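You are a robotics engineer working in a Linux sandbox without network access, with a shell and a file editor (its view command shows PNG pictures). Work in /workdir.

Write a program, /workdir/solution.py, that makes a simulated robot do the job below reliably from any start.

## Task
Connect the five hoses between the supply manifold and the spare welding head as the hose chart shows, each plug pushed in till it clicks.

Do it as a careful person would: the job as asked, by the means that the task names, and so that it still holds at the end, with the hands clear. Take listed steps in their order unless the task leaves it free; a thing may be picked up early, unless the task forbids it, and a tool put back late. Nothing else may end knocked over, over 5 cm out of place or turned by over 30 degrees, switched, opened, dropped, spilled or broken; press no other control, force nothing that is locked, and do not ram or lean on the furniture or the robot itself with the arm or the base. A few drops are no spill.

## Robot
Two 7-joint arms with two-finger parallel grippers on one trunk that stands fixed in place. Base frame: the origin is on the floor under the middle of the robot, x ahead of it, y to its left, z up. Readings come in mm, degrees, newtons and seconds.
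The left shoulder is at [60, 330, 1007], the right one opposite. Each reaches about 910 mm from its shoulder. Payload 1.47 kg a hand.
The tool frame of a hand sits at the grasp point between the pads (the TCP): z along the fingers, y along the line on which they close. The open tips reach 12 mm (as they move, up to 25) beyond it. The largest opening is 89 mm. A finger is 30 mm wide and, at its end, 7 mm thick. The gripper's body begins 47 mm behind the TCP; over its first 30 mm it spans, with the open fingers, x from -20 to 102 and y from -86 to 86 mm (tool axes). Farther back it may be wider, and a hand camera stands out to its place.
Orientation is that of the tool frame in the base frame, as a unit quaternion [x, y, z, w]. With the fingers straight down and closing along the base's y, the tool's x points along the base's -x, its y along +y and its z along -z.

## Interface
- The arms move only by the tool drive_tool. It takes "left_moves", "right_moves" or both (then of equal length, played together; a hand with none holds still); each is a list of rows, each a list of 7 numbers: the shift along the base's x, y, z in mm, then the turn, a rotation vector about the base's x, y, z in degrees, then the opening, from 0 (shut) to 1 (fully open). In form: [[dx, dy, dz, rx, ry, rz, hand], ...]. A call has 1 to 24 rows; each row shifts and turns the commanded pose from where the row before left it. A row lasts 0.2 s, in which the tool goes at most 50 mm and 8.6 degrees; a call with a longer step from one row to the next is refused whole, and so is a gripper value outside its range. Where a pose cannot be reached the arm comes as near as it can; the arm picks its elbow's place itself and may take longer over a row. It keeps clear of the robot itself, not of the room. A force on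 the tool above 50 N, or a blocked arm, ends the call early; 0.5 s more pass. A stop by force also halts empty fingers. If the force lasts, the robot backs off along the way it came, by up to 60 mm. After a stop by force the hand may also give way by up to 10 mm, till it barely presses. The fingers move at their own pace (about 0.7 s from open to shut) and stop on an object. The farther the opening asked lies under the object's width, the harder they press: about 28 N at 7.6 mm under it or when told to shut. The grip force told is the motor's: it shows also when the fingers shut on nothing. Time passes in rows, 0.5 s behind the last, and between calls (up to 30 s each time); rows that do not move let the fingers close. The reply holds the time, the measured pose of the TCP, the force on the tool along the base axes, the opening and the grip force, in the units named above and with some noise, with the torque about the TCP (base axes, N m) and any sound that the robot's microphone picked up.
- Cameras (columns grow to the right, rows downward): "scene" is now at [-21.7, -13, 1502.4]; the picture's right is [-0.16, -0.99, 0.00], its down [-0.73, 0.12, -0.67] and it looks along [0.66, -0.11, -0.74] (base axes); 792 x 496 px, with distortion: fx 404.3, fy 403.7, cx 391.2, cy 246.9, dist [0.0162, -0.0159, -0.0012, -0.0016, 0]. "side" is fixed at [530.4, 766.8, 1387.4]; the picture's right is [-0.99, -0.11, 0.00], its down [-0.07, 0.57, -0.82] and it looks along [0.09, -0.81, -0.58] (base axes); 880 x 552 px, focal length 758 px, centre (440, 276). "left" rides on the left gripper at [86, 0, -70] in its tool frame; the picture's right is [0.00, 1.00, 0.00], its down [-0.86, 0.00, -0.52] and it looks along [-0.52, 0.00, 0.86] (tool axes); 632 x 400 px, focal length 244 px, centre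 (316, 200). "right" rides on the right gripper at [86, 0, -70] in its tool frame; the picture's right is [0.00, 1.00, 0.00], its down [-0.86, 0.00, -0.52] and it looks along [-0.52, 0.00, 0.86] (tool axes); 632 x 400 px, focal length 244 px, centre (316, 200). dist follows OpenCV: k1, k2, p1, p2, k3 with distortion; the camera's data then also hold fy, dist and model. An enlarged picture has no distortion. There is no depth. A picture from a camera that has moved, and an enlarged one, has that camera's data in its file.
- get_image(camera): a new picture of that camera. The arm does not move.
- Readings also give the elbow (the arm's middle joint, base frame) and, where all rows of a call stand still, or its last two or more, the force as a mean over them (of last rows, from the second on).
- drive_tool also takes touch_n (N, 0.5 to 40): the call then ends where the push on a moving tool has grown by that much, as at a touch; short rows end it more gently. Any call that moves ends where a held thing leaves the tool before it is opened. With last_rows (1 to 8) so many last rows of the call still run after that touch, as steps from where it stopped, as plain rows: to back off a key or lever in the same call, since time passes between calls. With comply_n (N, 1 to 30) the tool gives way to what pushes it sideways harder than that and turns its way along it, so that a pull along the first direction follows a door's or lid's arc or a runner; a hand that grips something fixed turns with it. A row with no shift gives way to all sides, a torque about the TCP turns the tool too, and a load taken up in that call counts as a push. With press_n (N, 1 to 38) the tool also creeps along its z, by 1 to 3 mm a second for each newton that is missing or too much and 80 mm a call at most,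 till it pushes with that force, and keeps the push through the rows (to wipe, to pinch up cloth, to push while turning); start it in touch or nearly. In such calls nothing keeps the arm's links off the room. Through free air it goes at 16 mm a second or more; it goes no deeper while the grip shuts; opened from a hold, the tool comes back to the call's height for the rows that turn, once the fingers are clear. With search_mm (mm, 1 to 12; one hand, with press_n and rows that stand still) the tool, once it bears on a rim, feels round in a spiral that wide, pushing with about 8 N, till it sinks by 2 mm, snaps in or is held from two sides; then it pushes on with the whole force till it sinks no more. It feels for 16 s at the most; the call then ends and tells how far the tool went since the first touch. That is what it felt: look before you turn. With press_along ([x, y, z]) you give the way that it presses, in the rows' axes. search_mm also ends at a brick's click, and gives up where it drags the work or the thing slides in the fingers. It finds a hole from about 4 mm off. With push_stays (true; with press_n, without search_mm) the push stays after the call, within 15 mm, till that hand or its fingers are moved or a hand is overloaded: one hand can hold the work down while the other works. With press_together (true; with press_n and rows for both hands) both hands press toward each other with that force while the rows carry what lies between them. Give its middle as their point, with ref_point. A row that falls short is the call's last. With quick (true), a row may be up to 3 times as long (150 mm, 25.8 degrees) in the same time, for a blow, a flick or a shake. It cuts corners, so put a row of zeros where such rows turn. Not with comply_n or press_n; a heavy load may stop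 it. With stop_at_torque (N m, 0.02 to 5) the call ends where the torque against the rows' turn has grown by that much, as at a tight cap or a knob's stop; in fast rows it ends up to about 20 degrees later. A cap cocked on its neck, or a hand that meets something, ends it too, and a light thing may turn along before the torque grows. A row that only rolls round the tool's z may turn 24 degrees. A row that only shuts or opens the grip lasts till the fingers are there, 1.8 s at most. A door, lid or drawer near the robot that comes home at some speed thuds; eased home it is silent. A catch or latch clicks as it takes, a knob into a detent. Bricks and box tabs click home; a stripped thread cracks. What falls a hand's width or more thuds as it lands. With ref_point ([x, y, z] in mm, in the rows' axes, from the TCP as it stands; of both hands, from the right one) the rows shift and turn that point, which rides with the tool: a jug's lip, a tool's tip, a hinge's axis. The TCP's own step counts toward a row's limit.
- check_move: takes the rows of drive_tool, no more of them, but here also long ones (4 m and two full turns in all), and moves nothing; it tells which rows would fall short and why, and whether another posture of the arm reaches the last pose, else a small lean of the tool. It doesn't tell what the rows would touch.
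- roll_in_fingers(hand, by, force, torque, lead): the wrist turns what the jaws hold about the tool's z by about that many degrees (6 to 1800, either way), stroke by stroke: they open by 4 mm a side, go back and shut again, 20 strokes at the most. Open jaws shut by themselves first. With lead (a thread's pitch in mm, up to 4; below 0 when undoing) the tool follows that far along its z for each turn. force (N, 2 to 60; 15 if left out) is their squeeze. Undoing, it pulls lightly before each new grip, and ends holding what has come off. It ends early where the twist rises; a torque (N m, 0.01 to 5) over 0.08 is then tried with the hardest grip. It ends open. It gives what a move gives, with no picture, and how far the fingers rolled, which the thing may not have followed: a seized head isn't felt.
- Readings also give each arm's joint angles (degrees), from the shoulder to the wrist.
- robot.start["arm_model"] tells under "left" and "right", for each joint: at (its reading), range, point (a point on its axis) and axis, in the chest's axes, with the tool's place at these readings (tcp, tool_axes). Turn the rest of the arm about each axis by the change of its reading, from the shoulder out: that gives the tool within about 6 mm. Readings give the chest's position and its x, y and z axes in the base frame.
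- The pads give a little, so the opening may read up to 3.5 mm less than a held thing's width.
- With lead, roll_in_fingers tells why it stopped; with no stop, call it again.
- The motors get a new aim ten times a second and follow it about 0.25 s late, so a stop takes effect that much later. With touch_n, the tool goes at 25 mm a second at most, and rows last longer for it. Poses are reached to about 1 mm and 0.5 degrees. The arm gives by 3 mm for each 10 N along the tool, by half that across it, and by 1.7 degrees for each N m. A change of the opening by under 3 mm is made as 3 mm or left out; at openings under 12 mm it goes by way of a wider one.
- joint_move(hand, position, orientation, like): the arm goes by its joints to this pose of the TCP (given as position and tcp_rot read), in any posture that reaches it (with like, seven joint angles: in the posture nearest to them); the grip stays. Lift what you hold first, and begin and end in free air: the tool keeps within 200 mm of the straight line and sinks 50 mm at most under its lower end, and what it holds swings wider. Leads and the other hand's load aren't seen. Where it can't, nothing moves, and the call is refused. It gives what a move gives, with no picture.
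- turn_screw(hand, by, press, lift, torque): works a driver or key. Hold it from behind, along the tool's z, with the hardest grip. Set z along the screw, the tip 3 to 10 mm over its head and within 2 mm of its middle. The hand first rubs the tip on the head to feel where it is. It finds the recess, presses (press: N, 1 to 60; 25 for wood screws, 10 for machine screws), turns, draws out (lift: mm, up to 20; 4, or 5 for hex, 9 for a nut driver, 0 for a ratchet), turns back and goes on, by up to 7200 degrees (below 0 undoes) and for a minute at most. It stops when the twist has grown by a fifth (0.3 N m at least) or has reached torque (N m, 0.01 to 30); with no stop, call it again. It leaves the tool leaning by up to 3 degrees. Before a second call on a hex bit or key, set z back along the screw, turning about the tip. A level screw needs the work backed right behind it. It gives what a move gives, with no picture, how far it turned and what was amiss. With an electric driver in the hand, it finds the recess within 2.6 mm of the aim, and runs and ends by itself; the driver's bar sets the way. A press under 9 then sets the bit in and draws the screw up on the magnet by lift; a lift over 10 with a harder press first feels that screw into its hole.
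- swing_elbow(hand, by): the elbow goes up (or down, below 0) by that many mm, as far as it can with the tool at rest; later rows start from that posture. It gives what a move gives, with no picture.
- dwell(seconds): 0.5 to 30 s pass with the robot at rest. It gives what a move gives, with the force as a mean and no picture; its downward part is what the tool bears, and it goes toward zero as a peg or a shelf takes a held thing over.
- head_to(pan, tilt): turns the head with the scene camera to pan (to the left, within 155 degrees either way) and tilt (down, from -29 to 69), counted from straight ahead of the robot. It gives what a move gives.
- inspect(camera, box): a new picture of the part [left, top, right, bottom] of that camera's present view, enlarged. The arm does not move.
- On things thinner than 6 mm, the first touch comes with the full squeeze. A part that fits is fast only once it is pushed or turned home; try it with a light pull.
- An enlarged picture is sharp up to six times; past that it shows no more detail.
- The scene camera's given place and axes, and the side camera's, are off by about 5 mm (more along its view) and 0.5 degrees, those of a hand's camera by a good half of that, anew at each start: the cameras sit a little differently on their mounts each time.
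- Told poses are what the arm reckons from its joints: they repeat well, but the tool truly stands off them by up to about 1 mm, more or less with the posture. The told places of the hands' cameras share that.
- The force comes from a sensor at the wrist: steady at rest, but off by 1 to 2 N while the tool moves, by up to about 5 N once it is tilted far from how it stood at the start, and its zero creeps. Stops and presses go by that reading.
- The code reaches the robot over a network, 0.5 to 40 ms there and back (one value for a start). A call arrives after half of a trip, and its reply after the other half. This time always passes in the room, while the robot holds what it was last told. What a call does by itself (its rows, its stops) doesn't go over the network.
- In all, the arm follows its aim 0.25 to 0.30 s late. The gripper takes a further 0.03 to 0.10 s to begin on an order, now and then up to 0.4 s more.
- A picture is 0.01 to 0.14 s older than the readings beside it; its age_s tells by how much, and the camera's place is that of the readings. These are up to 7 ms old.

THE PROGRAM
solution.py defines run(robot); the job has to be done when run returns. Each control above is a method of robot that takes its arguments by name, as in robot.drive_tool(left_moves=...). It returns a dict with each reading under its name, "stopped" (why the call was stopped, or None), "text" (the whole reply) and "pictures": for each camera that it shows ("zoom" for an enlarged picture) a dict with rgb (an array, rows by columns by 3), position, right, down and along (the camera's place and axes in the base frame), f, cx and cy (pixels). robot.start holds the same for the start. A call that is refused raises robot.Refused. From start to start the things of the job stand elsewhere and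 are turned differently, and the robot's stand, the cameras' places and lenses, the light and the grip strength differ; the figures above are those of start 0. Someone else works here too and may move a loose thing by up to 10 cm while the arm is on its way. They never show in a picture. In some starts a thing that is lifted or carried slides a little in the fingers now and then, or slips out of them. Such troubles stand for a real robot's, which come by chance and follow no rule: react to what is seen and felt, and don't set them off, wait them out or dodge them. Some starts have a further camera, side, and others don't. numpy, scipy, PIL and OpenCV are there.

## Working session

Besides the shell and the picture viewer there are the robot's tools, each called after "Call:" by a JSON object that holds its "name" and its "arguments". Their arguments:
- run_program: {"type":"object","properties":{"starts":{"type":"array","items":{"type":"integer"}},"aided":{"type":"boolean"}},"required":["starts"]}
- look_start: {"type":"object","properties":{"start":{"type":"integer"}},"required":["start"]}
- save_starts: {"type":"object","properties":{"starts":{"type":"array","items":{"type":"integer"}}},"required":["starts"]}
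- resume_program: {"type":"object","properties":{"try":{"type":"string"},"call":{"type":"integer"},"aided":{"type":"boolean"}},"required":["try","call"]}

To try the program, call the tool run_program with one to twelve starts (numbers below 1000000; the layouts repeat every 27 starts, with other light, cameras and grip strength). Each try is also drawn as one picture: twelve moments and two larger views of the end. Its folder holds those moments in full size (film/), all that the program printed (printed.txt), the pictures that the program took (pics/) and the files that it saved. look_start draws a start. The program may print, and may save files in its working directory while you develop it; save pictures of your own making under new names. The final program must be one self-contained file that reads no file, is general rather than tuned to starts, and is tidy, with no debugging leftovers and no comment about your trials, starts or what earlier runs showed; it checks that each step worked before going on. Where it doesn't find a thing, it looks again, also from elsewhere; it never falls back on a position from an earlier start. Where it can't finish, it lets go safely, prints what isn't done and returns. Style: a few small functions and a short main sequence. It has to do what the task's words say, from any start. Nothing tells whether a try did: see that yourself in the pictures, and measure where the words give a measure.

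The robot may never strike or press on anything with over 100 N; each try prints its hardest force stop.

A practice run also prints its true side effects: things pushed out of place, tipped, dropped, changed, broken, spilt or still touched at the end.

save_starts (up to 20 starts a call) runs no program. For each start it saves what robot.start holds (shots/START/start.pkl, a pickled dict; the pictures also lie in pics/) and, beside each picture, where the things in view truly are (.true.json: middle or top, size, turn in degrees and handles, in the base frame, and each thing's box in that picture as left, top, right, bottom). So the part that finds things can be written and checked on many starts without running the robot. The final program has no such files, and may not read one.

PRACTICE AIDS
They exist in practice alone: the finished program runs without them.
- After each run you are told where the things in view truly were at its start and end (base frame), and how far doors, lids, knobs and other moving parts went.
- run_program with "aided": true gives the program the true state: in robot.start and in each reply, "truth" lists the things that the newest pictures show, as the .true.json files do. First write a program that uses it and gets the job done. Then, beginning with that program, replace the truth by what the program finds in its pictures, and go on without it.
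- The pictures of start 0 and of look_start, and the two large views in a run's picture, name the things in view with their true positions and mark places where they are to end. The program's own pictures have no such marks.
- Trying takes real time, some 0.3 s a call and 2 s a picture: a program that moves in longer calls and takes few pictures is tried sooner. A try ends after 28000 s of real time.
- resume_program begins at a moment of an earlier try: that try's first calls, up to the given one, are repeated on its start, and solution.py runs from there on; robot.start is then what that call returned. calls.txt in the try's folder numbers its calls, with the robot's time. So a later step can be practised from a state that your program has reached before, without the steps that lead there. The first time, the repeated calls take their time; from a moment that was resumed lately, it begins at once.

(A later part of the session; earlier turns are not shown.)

View /workdir/tmp/a.png

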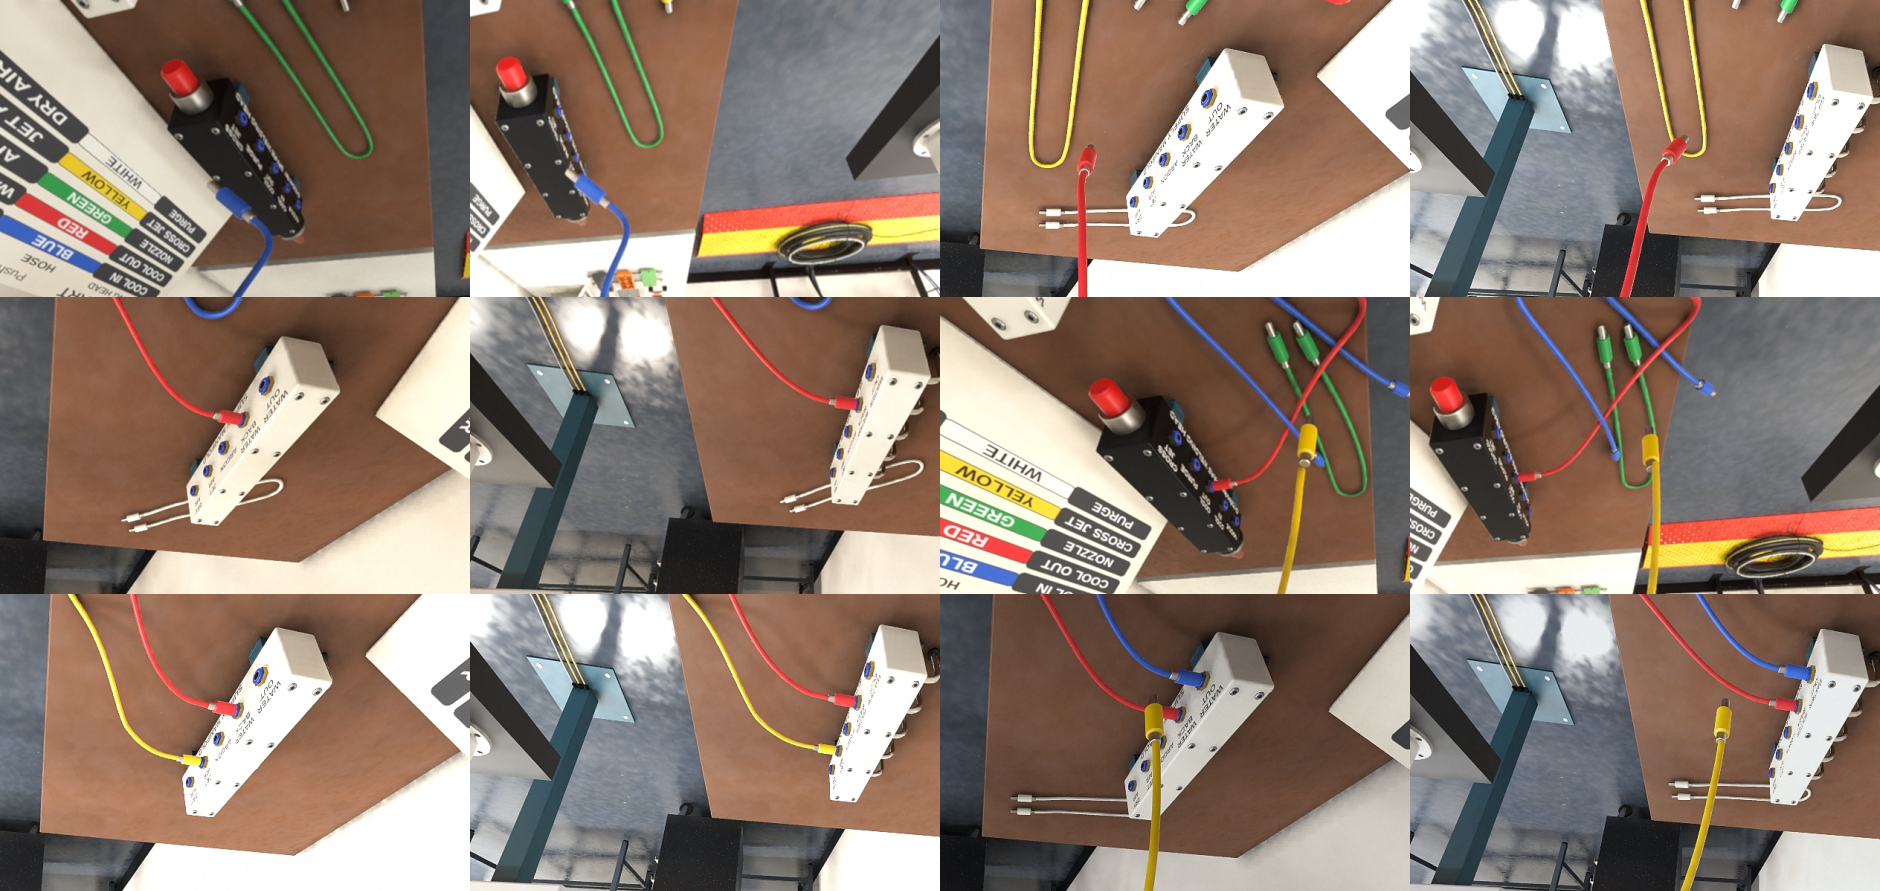

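```bash
cd /workdir && cat parts/10_base.py parts/20_ports.py parts/30_plugs.py
```

```text
"""Connect the five hoses between the welding head and the supply manifold.

For every hose end, one hand takes the plug off the table by its sleeve, feels it into its port and pushes till it
clicks. A plug that lies badly is first drawn into the open by its hose.
Lengths are in mm and angles in degrees, in the base frame unless said otherwise.
"""
from collections import namedtuple
from contextlib import suppress
from itertools import product

import cv2
import numpy as np
from scipy import ndimage
from scipy.optimize import least_squares
from scipy.spatial.transform import Rotation

# The left hand serves the welding head, the right hand the manifold. Ports are listed from left to right.
PORT_LABELS = {"left": ["NOZZLE", "COOL IN", "COOL OUT", "PURGE", "CROSS JET"],
               "right": ["WATER OUT", "WATER BACK", "ARGON", "JET AIR", "DRY AIR"]}
CHART = {"blue": {"left": "COOL IN", "right": "WATER OUT"},
         "red": {"left": "COOL OUT", "right": "WATER BACK"},
         "green": {"left": "NOZZLE", "right": "ARGON"},
         "yellow": {"left": "CROSS JET", "right": "JET AIR"},
         "white": {"left": "PURGE", "right": "DRY AIR"}}
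SIDE = {"left": 1, "right": -1}
SHOULDER = {"left": np.array([60, 330, 1007]), "right": np.array([60, -330, 1007])}

TABLE_Z = 740
TABLE_BROWN = np.array([95.0, 68.0, 54.0])
PORT_Z = TABLE_Z + 58
PORT_STEPS = 48 * np.arange(2, -3, -1)
HOSE_WIDTH, HOSE_LENGTH, SLEEVE_WIDTH, SLEEVE_LENGTH, TIP_LENGTH = 6, 550, 14, 28, 14
X, Y, Z = np.eye(3)

# Boxes round the solid parts of each block, from the mouth of its middle port: (inward, left, up).
SOLIDS = {"left": [((8, -131, -40), (82, 131, 42)), ((10, 131, -38), (80, 220, 38)), ((22, -186, -26), (68, -131, 24))],
          "right": [((8, -135, -40), (100, 135, 42))]}

# Grids of points on the fingers, the knuckles and the camera of a hand, from its fingertips, in the tool's axes.
HAND_OUTLINE = [([-16, 0, 16], range(-45, 46, 15), [-50]), ([-25, 0, 34], range(-63, 64, 21), [-65, -90]),
                ([55, 80, 108], [-20, 20], [-80])]

FULL_OPEN, GRIP_OPEN = 89, 25
FINGER_WIDTH, FINGER_REACH = 30, 25  # the latter of the nearly shut fingertips beyond the TCP
WRIST_BEHIND, WRIST_ASIDE, ARM_LENGTH = 247, 76, 635  # the wrist from the TCP, and at most from the shoulder
CAMERA_MOUNT = np.array([86.0, 0.0, -70.0])
REST_POSTURE = [-20, -32, -6, 140, -3, 71, -25]
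TILTS = (12, 0, 25)  # of the fingers on a level plug: the first is the best, the last reaches farthest

HOIST_Z, HANGING_LENGTH = 1470, 555  # height of the TCP, and how far a plug then hangs below it

HOSE_GRIP_COST, REDO_COST, SWAP_COST = 6, 12, 1
RANK = {"blue": 0, "red": 0, "yellow": 0, "green": 1, "white": 2}  # long spans stand in the air, so they go on last
MAX_TRIES = 14

Block = namedtuple("Block", "mouths axis")  # of the five ports, and the way into them
Plug = namedtuple("Plug", "centre axis score")  # middle of the sleeve, direction of the tip
Spot = namedtuple("Spot", "cost colour hand tips rotation plug behind", defaults=[None, 0])  # behind: along the hose


class Setback(Exception):
    """A step did not work; the hands let go and the job goes on from a new look."""


# ---------------------------------------------------------------- geometry

def unit(v):
    return v / np.linalg.norm(v, axis=-1, keepdims=True)


def dot(a, b):
    return (a * b).sum(-1, keepdims=True)


def turn(axis, degrees):
    return Rotation.from_rotvec(axis * degrees, degrees=True)


def heading(degrees):
    a = np.radians(degrees)
    return np.stack([np.cos(a), np.sin(a), 0 * a], -1)


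def bearing(v):
    return np.degrees(np.arctan2(v[..., 1], v[..., 0]))


def nearest_turn(degrees, to):
    return degrees + 360 * round((to - degrees) / 360)


def grid(*ranges):
    return np.stack(np.meshgrid(*ranges, indexing="ij"), -1).astype(float)


def level_patch(centre, half_x, half_y, step=2):
    return centre + grid(np.arange(-half_x, half_x + 1, step), np.arange(-half_y, half_y + 1, step), [0])[:, :, 0]


def around(centre, axis, offsets, normal=Z):
    """Points at (along, across) offsets from each centre, in the plane of its axis square to the normal."""
    across = unit(np.cross(normal, axis))
    offsets = np.reshape(offsets, (-1, 2))
    return centre[..., None, :] + axis[..., None, :] * offsets[:, :1] + across[..., None, :] * offsets[:, 1:]


def tool(azimuth=0, tilt=0, roll=0):
    """Fingers down with the hand camera towards the azimuth; tilt swings the fingertips that way too."""
    return turn(Z, azimuth) * turn(X, roll) * turn(Y, -tilt) * turn(X, 180)


def azimuth_of(rotation):
    return bearing(rotation.apply(Y)) + 90


def sleeve_grip(plug, tilt):
    """Place of the fingertips and turn of the tool on a lying plug; the front of the sleeve stays free."""
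    azimuth, half = bearing(plug.axis), FINGER_WIDTH / 2 * heading(tilt)
    return plug.centre + (11 - half[0]) * heading(azimuth) + (half[1] - SLEEVE_WIDTH / 2) * Z, tool(azimuth, tilt)


def tcp(tips, rotation):
    return tips - FINGER_REACH * rotation.apply(Z)


def reach_cost(hand, position, rotation):
    """Grows as the arm has to stretch for this pose of the TCP, without bound where it cannot."""
    fingers = rotation.apply(Z)
    wrist = position - WRIST_BEHIND * fingers - SHOULDER[hand]
    stretch = np.hypot(wrist @ fingers, np.linalg.norm(np.cross(wrist, fingers)) - WRIST_ASIDE)
    return max(0, 2 + (stretch - ARM_LENGTH) / 30) if stretch < ARM_LENGTH else np.inf


def wrist_azimuth(hand, position, rotation):
    """The azimuth of a pose as the wrist reaches it, and how far that is from the middle of the wrist's range."""
    middle = bearing(position - SHOULDER[hand]) - 22 * SIDE[hand]
    azimuth = nearest_turn(azimuth_of(rotation), middle)
    return azimuth, abs(azimuth - middle)


def port_pose(mouth, axis, held):
    """The pose that puts the tip of a held plug at a port's mouth."""
    upright = tool(bearing(axis))
    rotation = Rotation.align_vectors([axis], [upright.apply(held.axis)])[0] * upright
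    return mouth - (SLEEVE_LENGTH / 2 + TIP_LENGTH) * axis - rotation.apply(held.centre), rotation


def to_tool(plug, position, rotation):
    return plug._replace(centre=rotation.inv().apply(plug.centre - position), axis=rotation.inv().apply(plug.axis))


def to_base(plug, position, rotation):
    return plug._replace(centre=position + rotation.apply(plug.centre), axis=rotation.apply(plug.axis))


# ---------------------------------------------------------------- pictures

def ramp(value, low, high):
    return np.clip((value - low) / (high - low), 0, 1)


def colour_layers(rgb, glare, spread):
    """How much each pixel of a balanced picture looks like each hose, any hose, bare metal and the table.

    Yellow fades where it is overexposed, so it spreads by some pixels into yellowish glare.
    """
    r, g, b = np.moveaxis(rgb, -1, 0)
    low, high = rgb.min(-1), rgb.max(-1)
    grey = ramp(b / (r + 10), 0.64, 0.78) * ramp(low / (high + 10), 0.55, 0.7)
    layers = {"blue": ramp((b - np.maximum(r, g)) / (b + 25), 0.1, 0.28),
              "green": ramp((g - np.maximum(r, b)) / (g + 25), 0.0, 0.18),
              "red": ramp((r - g - 1.5 * abs(g - b)) / (r + 25), 0.15, 0.36),
              "yellow": ramp((g - b - 1.5 * abs(r - g)) / (r + 25), 0.06, 0.24)}
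    layers["yellow"] = np.maximum(layers["yellow"], glare * ndimage.maximum_filter(layers["yellow"], spread))
    layers["white"] = grey * ramp(low, 65, 100) * (1 - layers["yellow"])
    hose = np.maximum.reduce(list(layers.values()))
    return {**layers, "hose": hose, "metal": grey * ramp(low, 35, 60),
            "table": ramp((r - b) / (r + 25), 0.12, 0.22) * (1 - hose)}


class Picture:
    """A picture whose layers are read at points in space."""

    def __init__(self, data, shift=0):
        self.origin = np.array(data["position"]) + shift
        self.axes = np.array([data["right"], data["down"], data["along"]])
        self.f, self.middle = data["f"], np.array([data["cx"], data["cy"]]) - 0.5
        rgb = cv2.GaussianBlur(np.asarray(data["rgb"], np.float32), (0, 0), 0.7)
        self.layers = dict(zip("rgb", np.moveaxis(rgb, -1, 0)))
        glare = ramp(rgb[..., 1], 235, 248) * ramp(rgb[..., 1] - rgb[..., 2], 4, 14)
        table = grid(np.arange(480, 760, 5), np.arange(-520, 520, 5), [TABLE_Z])
        seen = np.stack([self.read(channel, table) for channel in "rgb"], -1).reshape(-1, 3)
        brown = seen[(seen[:, 0] > 1.25 * seen[:, 2] + 8) & (seen[:, 1] < 1.8 * seen[:, 2])]
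        if len(brown) > 20:
            rgb *= TABLE_BROWN / np.median(brown, 0)
        self.layers.update(colour_layers(rgb, glare, int(12 * self.f / (self.origin[2] - TABLE_Z))))

    def pixel(self, points):
        local = (points - self.origin) @ self.axes.T
        return self.middle + self.f * local[..., :2] / np.maximum(local[..., 2:], 1e-3)

    def box(self, points):
        """The part of the picture that holds these points."""
        pixels = np.clip(self.pixel(points).reshape(-1, 2), 0, self.layers["r"].shape[::-1])
        return [int(value) for value in (*pixels.min(0), *pixels.max(0))]

    def read(self, layer, points):
        columns, rows = np.moveaxis(self.pixel(points), -1, 0)
        return ndimage.map_coordinates(self.layers[layer], [rows, columns], order=1)


def camera_error(picture, position, rotation, gap):
    """How far the hand camera sits from its told place (tool axes), from the outline of the open fingers."""
    inner, outer = gap / 2, gap / 2 + 7.5
    edges = [((15, y, 12), X) for y in np.linspace(inner + 2.5, outer - 1.5, 8)]
    edges += [((x, inner, 10.5), -Y) for x in np.linspace(-12, 12, 8)]
    edges += [((15, outer, z), Y) for z in np.linspace(-6, 9, 8)]
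    points, outward = (np.concatenate([part, np.multiply(part, [1, -1, 1])]) for part in zip(*edges))
    best = np.zeros(3)
    for step in (1.0, 0.25):
        errors = best + grid(*[np.arange(-9, 10) * step] * 3).reshape(-1, 3)
        inside, outside = (position + rotation.apply(points + side * outward) - rotation.apply(errors)[:, None]
                           for side in (-0.7 * step, 0.7 * step))
        contrast = np.log((picture.read("r", outside) + 10) / (picture.read("r", inside) + 10))
        best = errors[np.argmax(np.tanh(2 * contrast).sum(1))]
    return best


def find_row(pictures, side):
    """The rough middle of a row of five blue collars on one side of the table, or None."""
    points = grid(np.arange(600, 880, 1.5), side * np.arange(-130, 480, 1.5), [PORT_Z])[:, :, 0]
    blue, table = (np.max([picture.read(layer, points) for picture in pictures], 0) for layer in ("blue", "table"))
    spots = np.minimum(ndimage.gaussian_filter(blue, 2.5), 0.6) - ndimage.uniform_filter(blue, (5, 31))
    spots = ndimage.maximum_filter(spots - ndimage.uniform_filter(table, (9, 31)), 3)
    rows = sum(np.roll(spots, round(step / 1.5), 1) for step in PORT_STEPS) * (side * points[..., 1] > 0)
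    return points.reshape(-1, 3)[rows.argmax()] if rows.max() > 0.7 else None


def bore_likeness(picture, places):
    """How much each place looks like a port's mouth: a dark bore in a bright rim in a blue collar."""
    circle = heading(np.arange(0, 360, 20.0))[:, [2, 0, 1]]
    places = places[..., None, :]
    rim, bore, core = (picture.read("b", places + radius * circle) for radius in (5.0, 3.5, 1.5))
    contrast = np.tanh(np.log((rim + 20) / ((bore + core) / 2 + 20))).mean(-1)
    return contrast * ramp(picture.read("blue", places + 7 * circle).mean(-1), 0.1, 0.5)


def find_bores(picture, rough):
    """Lines of sight (port index, origin, direction) to the bores of the row near a rough middle."""
    rows = level_patch(rough, 36, 20, 1).reshape(-1, 1, 3) + PORT_STEPS[:, None] * Y
    row = rows[np.clip(bore_likeness(picture, rows), 0, 1).sum(1).argmax()]
    for index, place in enumerate(row):
        for step in (0.5, 0.08):
            places = place + grid([0], *[np.arange(-10, 11) * step] * 2).reshape(-1, 3)
            likeness = bore_likeness(picture, places)
            place = places[likeness.argmax()]
        if likeness.max() > 0.3:
            yield index, picture.origin, unit(place - picture.origin)


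def fit_ports(pictures, rough):
    """The block whose row of ports lies near a rough place, or None if too few bores are clear."""
    sights = [sight for picture in pictures for sight in find_bores(picture, rough)]
    if len({k for k, _, _ in sights}) < 3:
        return None
    index, origins, rays = (np.array(column) for column in zip(*sights))

    def mouths(row):
        return row[:3] + PORT_STEPS[:, None] * heading(row[3] + 90)

    def misses(row):
        return np.cross(mouths(row)[index] - origins, rays).ravel()

    fit = least_squares(misses, [*rough, 0], loss="cauchy", f_scale=0.4)
    return Block(mouths(fit.x), heading(fit.x[3]))


def find_plugs(pictures, colour, points, axes):
    """Plugs of a colour on a grid of points (2 mm apart in each level) and along any of the axes, best first."""
    blob = np.min([ndimage.gaussian_filter(picture.read(colour, points), 2.2, axes=(0, 1)) for picture in pictures], 0)
    peaks = points[(blob > 0.7) & (blob > ndimage.maximum_filter(blob, 5) - 0.03)
                   & (ndimage.uniform_filter(blob, 25, axes=(0, 1)) < 0.55)]
    peaks = peaks[::len(peaks) * len(axes) // 100000 + 1]
    centres, axes = np.broadcast_arrays(peaks[:, None], axes)
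    parts = [(colour, [-11, -6, 0, 6, 11], [-5.5, -5, 0, 5, 5.5], 0.6), (colour, [-8, 0, 8], [-10.5, 10.5], -0.35),
             ("metal", [19, 22, 25], [0], 0.15), ("metal", [-18], [0], 0.1), (colour, [-20, 20], [-7.5, 7.5], -0.25),
             (colour, [-27, -32, -37], [-1.5, 1.5], 0.2), (colour, [33, 38], [-1.5, 1.5], -0.2)]
    scores = np.mean([sum(weight * picture.read(layer, around(centres, axes, grid(along, across), picture.origin - centres)).mean(-1)
                          for layer, along, across, weight in parts) for picture in pictures], 0)
    plugs = []
    while scores.size and scores.max() > 0.72:
        i, j = np.unravel_index(scores.argmax(), scores.shape)
        plugs.append(Plug(centres[i, j], axes[i, j], scores[i, j]))
        scores[np.linalg.norm(peaks - peaks[i], axis=1) < 12] = 0
    return plugs


def fit_sleeve(pictures, colour, plug, gripped=False):
    """The plug moved till its sleeve fits the outline in the pictures; the score is the share of edges that agree.

    Fingers leave only the sleeve's front and its two rims in sight, so a gripped plug is shifted but not turned.
    """
    sides = [(along, 7.03 * side, 0, 0, side) for along in np.linspace(10 if gripped else -11, 12.5, 7) for side in (1, -1)]
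    rims = [(13.85 * end, across * side, np.sqrt(6.4 ** 2 - across ** 2), end, 0)
            for end, across in ((1, 5), (1, 5.5), (-1, 5.3), (-1, 2), (-1, 0.7)) for side in (1, -1)]
    along, aside, height, end, side = np.array(sides + rims).T[..., None]
    origins = np.array([picture.origin for picture in pictures])[:, None]
    centre, axis = plug.centre, plug.axis
    for reach, layers in ((6, [colour]), (3, [colour]), (1.2, "rgb"), (0.6, "rgb"), (0.6, "rgb")):
        across = unit(np.cross(origins - centre, axis))
        points, outward = centre + along * axis + aside * across, end * axis + side * across
        points = points + height * np.sign(dot(points - origins, outward)) * np.cross(axis, across)
        steps = np.arange(-reach, reach, 0.02)
        lines = points[:, :, None] + steps[:, None] * outward[:, :, None]
        profiles = [[picture.read(layer, line) for picture, line in zip(pictures, lines)] for layer in layers]
        slopes = ndimage.gaussian_filter1d(profiles, 8 * reach, order=1, mode="nearest")
        shifts = steps[(np.linalg.norm(slopes, axis=0) if layers == "rgb" else -slopes[0]).argmax(-1), None]
        rays = unit(points - origins)
        normals = outward - dot(outward, rays) * rays
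        effect = np.concatenate([normals, along / 14 * normals * (not gripped)], -1).reshape(-1, 6)
        wanted = (shifts * dot(outward, normals)).ravel()
        change = np.zeros(6)
        for strictness in range(8):
            weighted = effect.T / (1 + ((effect @ change - wanted) / reach * strictness) ** 2)
            change = np.linalg.solve(weighted @ effect + 0.01 * reach ** 2 * np.eye(6), weighted @ wanted)
        centre, axis = centre + change[:3], unit(axis + change[3:] / 14)
    return Plug(centre, axis, np.mean(abs(effect @ change - wanted) < 0.3))


def seat_gap(picture, colour, mouth, axis):
    """How far the plug in a port stands out from its seat, seen from above; None if the port is empty."""
    view = picture.origin - mouth
    backs = around(mouth - SLEEVE_LENGTH * axis, axis, grid(np.arange(-13, 3, 0.2), np.arange(-3, 3.1, 0.5)), view)
    body, inside, outside = (picture.read(colour, around(backs, axis, grid(along, [-5.7, 5.7]), view)).mean(-1)
                             for along in ([6, 11, 16, 21], [0.3, 0.7, 1.5, 3], [-0.3, -0.7, -1.5, -3]))
    scores = body * (inside - outside)
    return (mouth - backs[scores.argmax()]) @ axis - SLEEVE_LENGTH if scores.max() > 0.3 else None


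def find_hose(picture, colour, points):
    """Places on a grid of points (2 mm apart) where the hose lies free, each with its direction."""
    ridge = ndimage.gaussian_filter(picture.read(colour, points), 1.5)
    crest = (ridge == ndimage.maximum_filter(ridge, (1, 5))) | (ridge == ndimage.maximum_filter(ridge, (5, 1)))
    centres, ways = np.broadcast_arrays(points[crest & (ridge > 0.45) & (ridge < 0.95), None], heading(np.arange(0, 180, 7.5)))
    scores = (picture.read(colour, around(centres, ways, grid(np.arange(-12, 13, 4), [-2, 2]))).mean(-1)
              * picture.read("table", around(centres, ways, grid([-10, 0, 10], [-11, 11]))).mean(-1))
    pieces = np.flatnonzero(scores.max(1, initial=0) > 0.6)
    return [(centres[i, 0], ways[i, scores[i].argmax()]) for i in pieces[::len(pieces) // 60 + 1]]
```

```bash
cd /workdir && cat parts/40_arm.py parts/50_cell.py
```

```text
# ---------------------------------------------------------------- the arms

def drive(rows, **options):
    """Play rows of shifts and turns for one arm or both; returns the last reply, which tells of any stop."""
    robot, count = next((arm.robot, len(own)) for arm, own in rows.items())
    for first in range(0, count, 24):
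        reply = robot.drive_tool(**{arm.name + "_moves": [[*row, arm.opening / FULL_OPEN] for row in own[first:first + 24].tolist()]
                                    for arm, own in rows.items()}, **options)
        for arm in rows:
            arm.note(reply)
        if reply["stopped"]:
            break
    return reply


def move(poses, step=40, slack=6, **options):
    """Take one arm or both straight to their poses; a stop or a miss is a setback."""
    rows = {arm: arm.route(*pose, 20) for arm, pose in poses.items()}
    shift, swing = np.max([np.linalg.norm(own.reshape(-1, 2, 3), axis=2).max(0) for own in rows.values()], 0)
    count = int(20 * max(shift / step, swing / min(7, step / 2))) + 1
    reply = drive({arm: arm.route(*pose, count) for arm, pose in poses.items()}, **options)
    for arm, (position, _) in poses.items():
        if reply["stopped"] or np.linalg.norm(position - arm.position) > slack:
            raise Setback(f"the {arm.name} hand did not arrive ({reply['stopped'] or 'out of reach'})")


def carry(poses, slack=np.inf):
    """Move with a hose or a plug in the fingers, stopping where it catches."""
    move(poses, step=10, slack=slack, touch_n=7)
    for arm in poses:
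        if arm.gap < 3:
            raise Setback(f"the hose slipped from the {arm.name} hand")


class Arm:
    """Moves, grip and camera of one hand. Its azimuth counts on through whole turns of the wrist."""

    def __init__(self, robot, name):
        self.robot, self.name, self.side = robot, name, SIDE[name]
        self.opening, self.camera_error = FULL_OPEN, np.zeros(3)
        self.plug = None  # the plug in the fingers, in the tool's axes
        self.azimuth = self.side * robot.start[name + "_joint angles"][6]
        self.note(robot.start)
        self.first_view = Picture(robot.start["pictures"][name]), self.position, self.rotation

    def note(self, reply):
        self.position = np.array(reply[self.name + "_position"])
        self.rotation = Rotation.from_quat(reply[self.name + "_tcp_rot"])
        self.gap = reply[self.name + "_finger_gap"]
        self.joints = np.array(reply[self.name + "_joint angles"])
        self.azimuth = nearest_turn(azimuth_of(self.rotation), self.azimuth)

    def route(self, position, rotation, count):
        """So many rows that lead straight to a pose, the wrist turning the way that its range allows."""
        if rotation is None:
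            rotation, azimuth = self.rotation, self.azimuth
        else:
            azimuth = wrist_azimuth(self.name, position, rotation)[0]
        lean = turn(Z, -self.azimuth) * self.rotation
        swing = (turn(Z, -azimuth) * rotation * lean.inv()).as_rotvec(degrees=True)
        parts = np.linspace(0, 1, count + 1)[:, None]
        poses = turn(Z, self.azimuth + parts * (azimuth - self.azimuth)) * turn(swing, parts) * lean
        return np.c_[np.tile((position - self.position) / count, (count, 1)), (poses[1:] * poses[:-1].inv()).as_rotvec(degrees=True)]

    def shift(self, shifts, **options):
        return drive({self: np.c_[shifts, np.zeros_like(shifts)]}, **options)

    def move(self, position, rotation=None, **options):
        move({self: (position, rotation)}, **options)

    def carry(self, position, rotation=None):
        carry({self: (position, rotation)})

    def grip(self, opening):
        self.opening, self.plug = opening, None
        self.shift(np.zeros((1, 3)))

    def hold(self, plug, colour):
        """Shut the fingers on the sleeve of a plug."""
        self.grip(0)
        if not 13.2 < self.gap < 15.5:
            raise Setback(f"the fingers closed to {self.gap} mm instead of on the {colour} plug")
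        held = to_tool(plug, self.position, self.rotation)
        self.plug = Plug(held.centre * [1, 0, 1], unit(held.axis * [1, 0, 1]), held.score)

    def withdraw(self):
        """Open a little and back out along the fingers; if a hose catches on a knuckle, step aside from it."""
        self.grip(max(GRIP_OPEN, self.opening))
        goal = self.position - 90 * self.rotation.apply(Z)
        for aside in (0, 40, -40):
            with suppress(Setback):
                self.move(goal + aside * self.rotation.apply(Y), step=10, slack=np.inf, touch_n=7)
                return
            with suppress(Setback):
                self.move(self.position + 10 * self.rotation.apply(Z), step=5, touch_n=7)

    def park(self):
        """Rise clear of the work and go where the head camera sees the whole table."""
        if self.position[2] < 890:
            self.move(np.r_[self.position[:2], 900], step=25, slack=np.inf)
        self.opening = FULL_OPEN
        self.move(np.array([340, 480 * self.side, 1000]), tool(), slack=np.inf)
        if abs(self.joints - REST_POSTURE).max() > 45:
            with suppress(self.robot.Refused):
                self.note(self.robot.joint_move(hand=self.name, position=self.position.tolist(),
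                                                orientation=tool().as_quat().tolist(), like=REST_POSTURE))
                self.azimuth = 0

    def look(self, points=None):
        """A picture from the hand camera, enlarged round the points if there are any."""
        if points is None:
            data = self.robot.get_image(camera=self.name)["pictures"][self.name]
        else:
            picture, position, rotation = self.first_view
            box = picture.box(position + (rotation * self.rotation.inv()).apply(points.reshape(-1, 3) - self.position))
            data = self.robot.inspect(camera=self.name, box=box)["pictures"]["zoom"]
        return Picture(data, self.rotation.apply(self.camera_error))


# ---------------------------------------------------------------- the table and where to grip

class Bench:
    """The two blocks, which ports are filled, and the search for places to grip."""

    def __init__(self, blocks):
        self.blocks = blocks
        self.outline = np.concatenate([grid(*part).reshape(-1, 3) for part in HAND_OUTLINE])
        self.filled = set()  # (colour, block) of the ports that have their plug in them
        self.tried = []  # spots that have not led to a connection

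    def port(self, colour, side):
        block = self.blocks[side]
        return block.mouths[PORT_LABELS[side].index(CHART[colour][side])], block.axis

    def open_sides(self, colour):
        return [side for side in SIDE if (colour, side) not in self.filled]

    def solid(self, points, margin):
        """Whether any of the points lies in a block or in a connected plug."""
        boxes = [(block.mouths[2], block.axis, box) for side, block in self.blocks.items() for box in SOLIDS[side]]
        boxes += [(*self.port(*end), ((-40, -7, -7), (8, 7, 7))) for end in self.filled]
        for origin, axis, (low, high) in boxes:
            local = (points - origin) @ np.array([axis, [-axis[1], axis[0], 0], Z]).T
            if ((local > np.subtract(low, margin)) & (local < np.add(high, margin))).all(-1).any():
                return True
        return False

    def hidden(self, picture, point):
        return self.solid(point + np.arange(0, 200, 3)[:, None] * unit(picture.origin - point), 2)

    def pose_cost(self, hand, tips, rotation):
        """What it costs the arm and the wrist to put the fingertips there; infinite if the hand has no room."""
        position = tcp(tips, rotation)
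        if self.solid(tips + rotation.apply(self.outline), 5):
            return np.inf
        return reach_cost(hand, position, rotation) + max(0, wrist_azimuth(hand, position, rotation)[1] - 140) / 20

    def rate(self, picture, colour, hand, tips, rotation, width):
        """The spot for gripping something of that width, dearer where other things lie under the fingers."""
        across = np.outer([1, -1], np.linspace(width / 2 + 6, GRIP_OPEN / 2 + 9, 4)).ravel()
        pads = around(np.r_[tips[:2], TABLE_Z + 3], unit(rotation.apply(X) * [1, 1, 0]), grid(np.arange(-18, 19, 3), across))
        clutter = np.maximum(picture.read("hose", pads), picture.read("metal", pads)).mean()
        repeats = sum(3 if np.linalg.norm(spot.tips - tips) < 30 else 0.7 for spot in self.tried if spot.colour == colour)
        cost = 30 * clutter + 8 * (1 - picture.read("table", pads).mean()) + repeats + self.pose_cost(hand, tips, rotation)
        return Spot(cost, colour, hand, tips, rotation)

    def sleeve_spots(self, picture, colour, plugs):
        """Grips on loose plugs. A hose keeps its bend, so it lies best if the plugs do not swap sides."""
        for plug, hand, tilt in product(plugs, self.open_sides(colour), TILTS):
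            spot = self.rate(picture, colour, hand, *sleeve_grip(plug, tilt), SLEEVE_WIDTH)
            swapped = any(SIDE[hand] * np.cross(plug.axis, mate.centre - plug.centre)[2] > 5 for mate in plugs)
            cost = spot.cost + abs(tilt - TILTS[0]) / 10 + 10 * max(0, 1 - plug.score) + SWAP_COST * swapped
            yield spot._replace(cost=cost, plug=plug)

    def hose_spots(self, picture, colour, plugs, pieces):
        """Grips on the hose with the camera towards its nearer end, best a little behind a plug."""
        for (point, way), hand, sign in product(pieces, SIDE, (1, -1)):
            to_plug = min((plug.centre - point for plug in plugs), key=np.linalg.norm, default=200 * sign * way)
            if sign * way @ to_plug < 0:
                continue
            for lean in (0, 8, 15):
                rotation = turn(Y, -lean) * tool(bearing(sign * way))
                tips = np.r_[point[:2], TABLE_Z + abs(rotation.as_matrix()[2, :2]) @ [FINGER_WIDTH / 2, GRIP_OPEN / 2 + 7]]
                if self.pose_cost(hand, tips, rotation) < np.inf:
                    spot, behind = self.rate(picture, colour, hand, tips, rotation, HOSE_WIDTH), np.linalg.norm(to_plug)
                    yield spot._replace(cost=spot.cost + HOSE_GRIP_COST + abs(behind - 70) / 40 + (lean / 10) ** 2, behind=behind)
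                    break

    def seated_spot(self, colour, side):
        """The grip on a connected plug, to begin its hose anew."""
        mouth, axis = self.port(colour, side)
        plug = Plug(mouth - SLEEVE_LENGTH / 2 * axis, axis, 1)
        return Spot(REDO_COST, colour, side, *sleeve_grip(plug, TILTS[0]), plug)

    def spots(self, pictures, colour, area):
        plugs = [[plug for plug in find_plugs([picture], colour, area + 7 * Z, heading(np.arange(0, 360, 7.5)))
                  if not self.hidden(picture, plug.centre)] for picture in pictures]
        found = [spot for picture, own in zip(pictures, plugs) for spot in self.sleeve_spots(picture, colour, own)]
        if len(self.open_sides(colour)) == 2 and min([spot.cost for spot in found], default=np.inf) > HOSE_GRIP_COST:
            for picture in pictures:
                pieces = [piece for piece in find_hose(picture, colour, area + 3 * Z) if not self.hidden(picture, piece[0])]
                found += self.hose_spots(picture, colour, sum(plugs, []), pieces)
        return [spot for spot in found if spot.cost < np.inf]

    def best_spot(self, pictures):
        """Where to grip next: a hose that is half done comes first, then the one that lies deepest."""
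        area = level_patch(np.array([660, 0, TABLE_Z]), 220, 560)
        choices = []
        for colour in filter(self.open_sides, CHART):
            spots = self.spots(pictures, colour, area) + [self.seated_spot(*end) for end in self.filled if end[0] == colour]
            choices += sorted(spots, key=lambda spot: spot.cost)[:1]
        return min(choices, default=None, key=lambda spot: (len(self.open_sides(spot.colour)), RANK[spot.colour], -spot.tips[0]))
```

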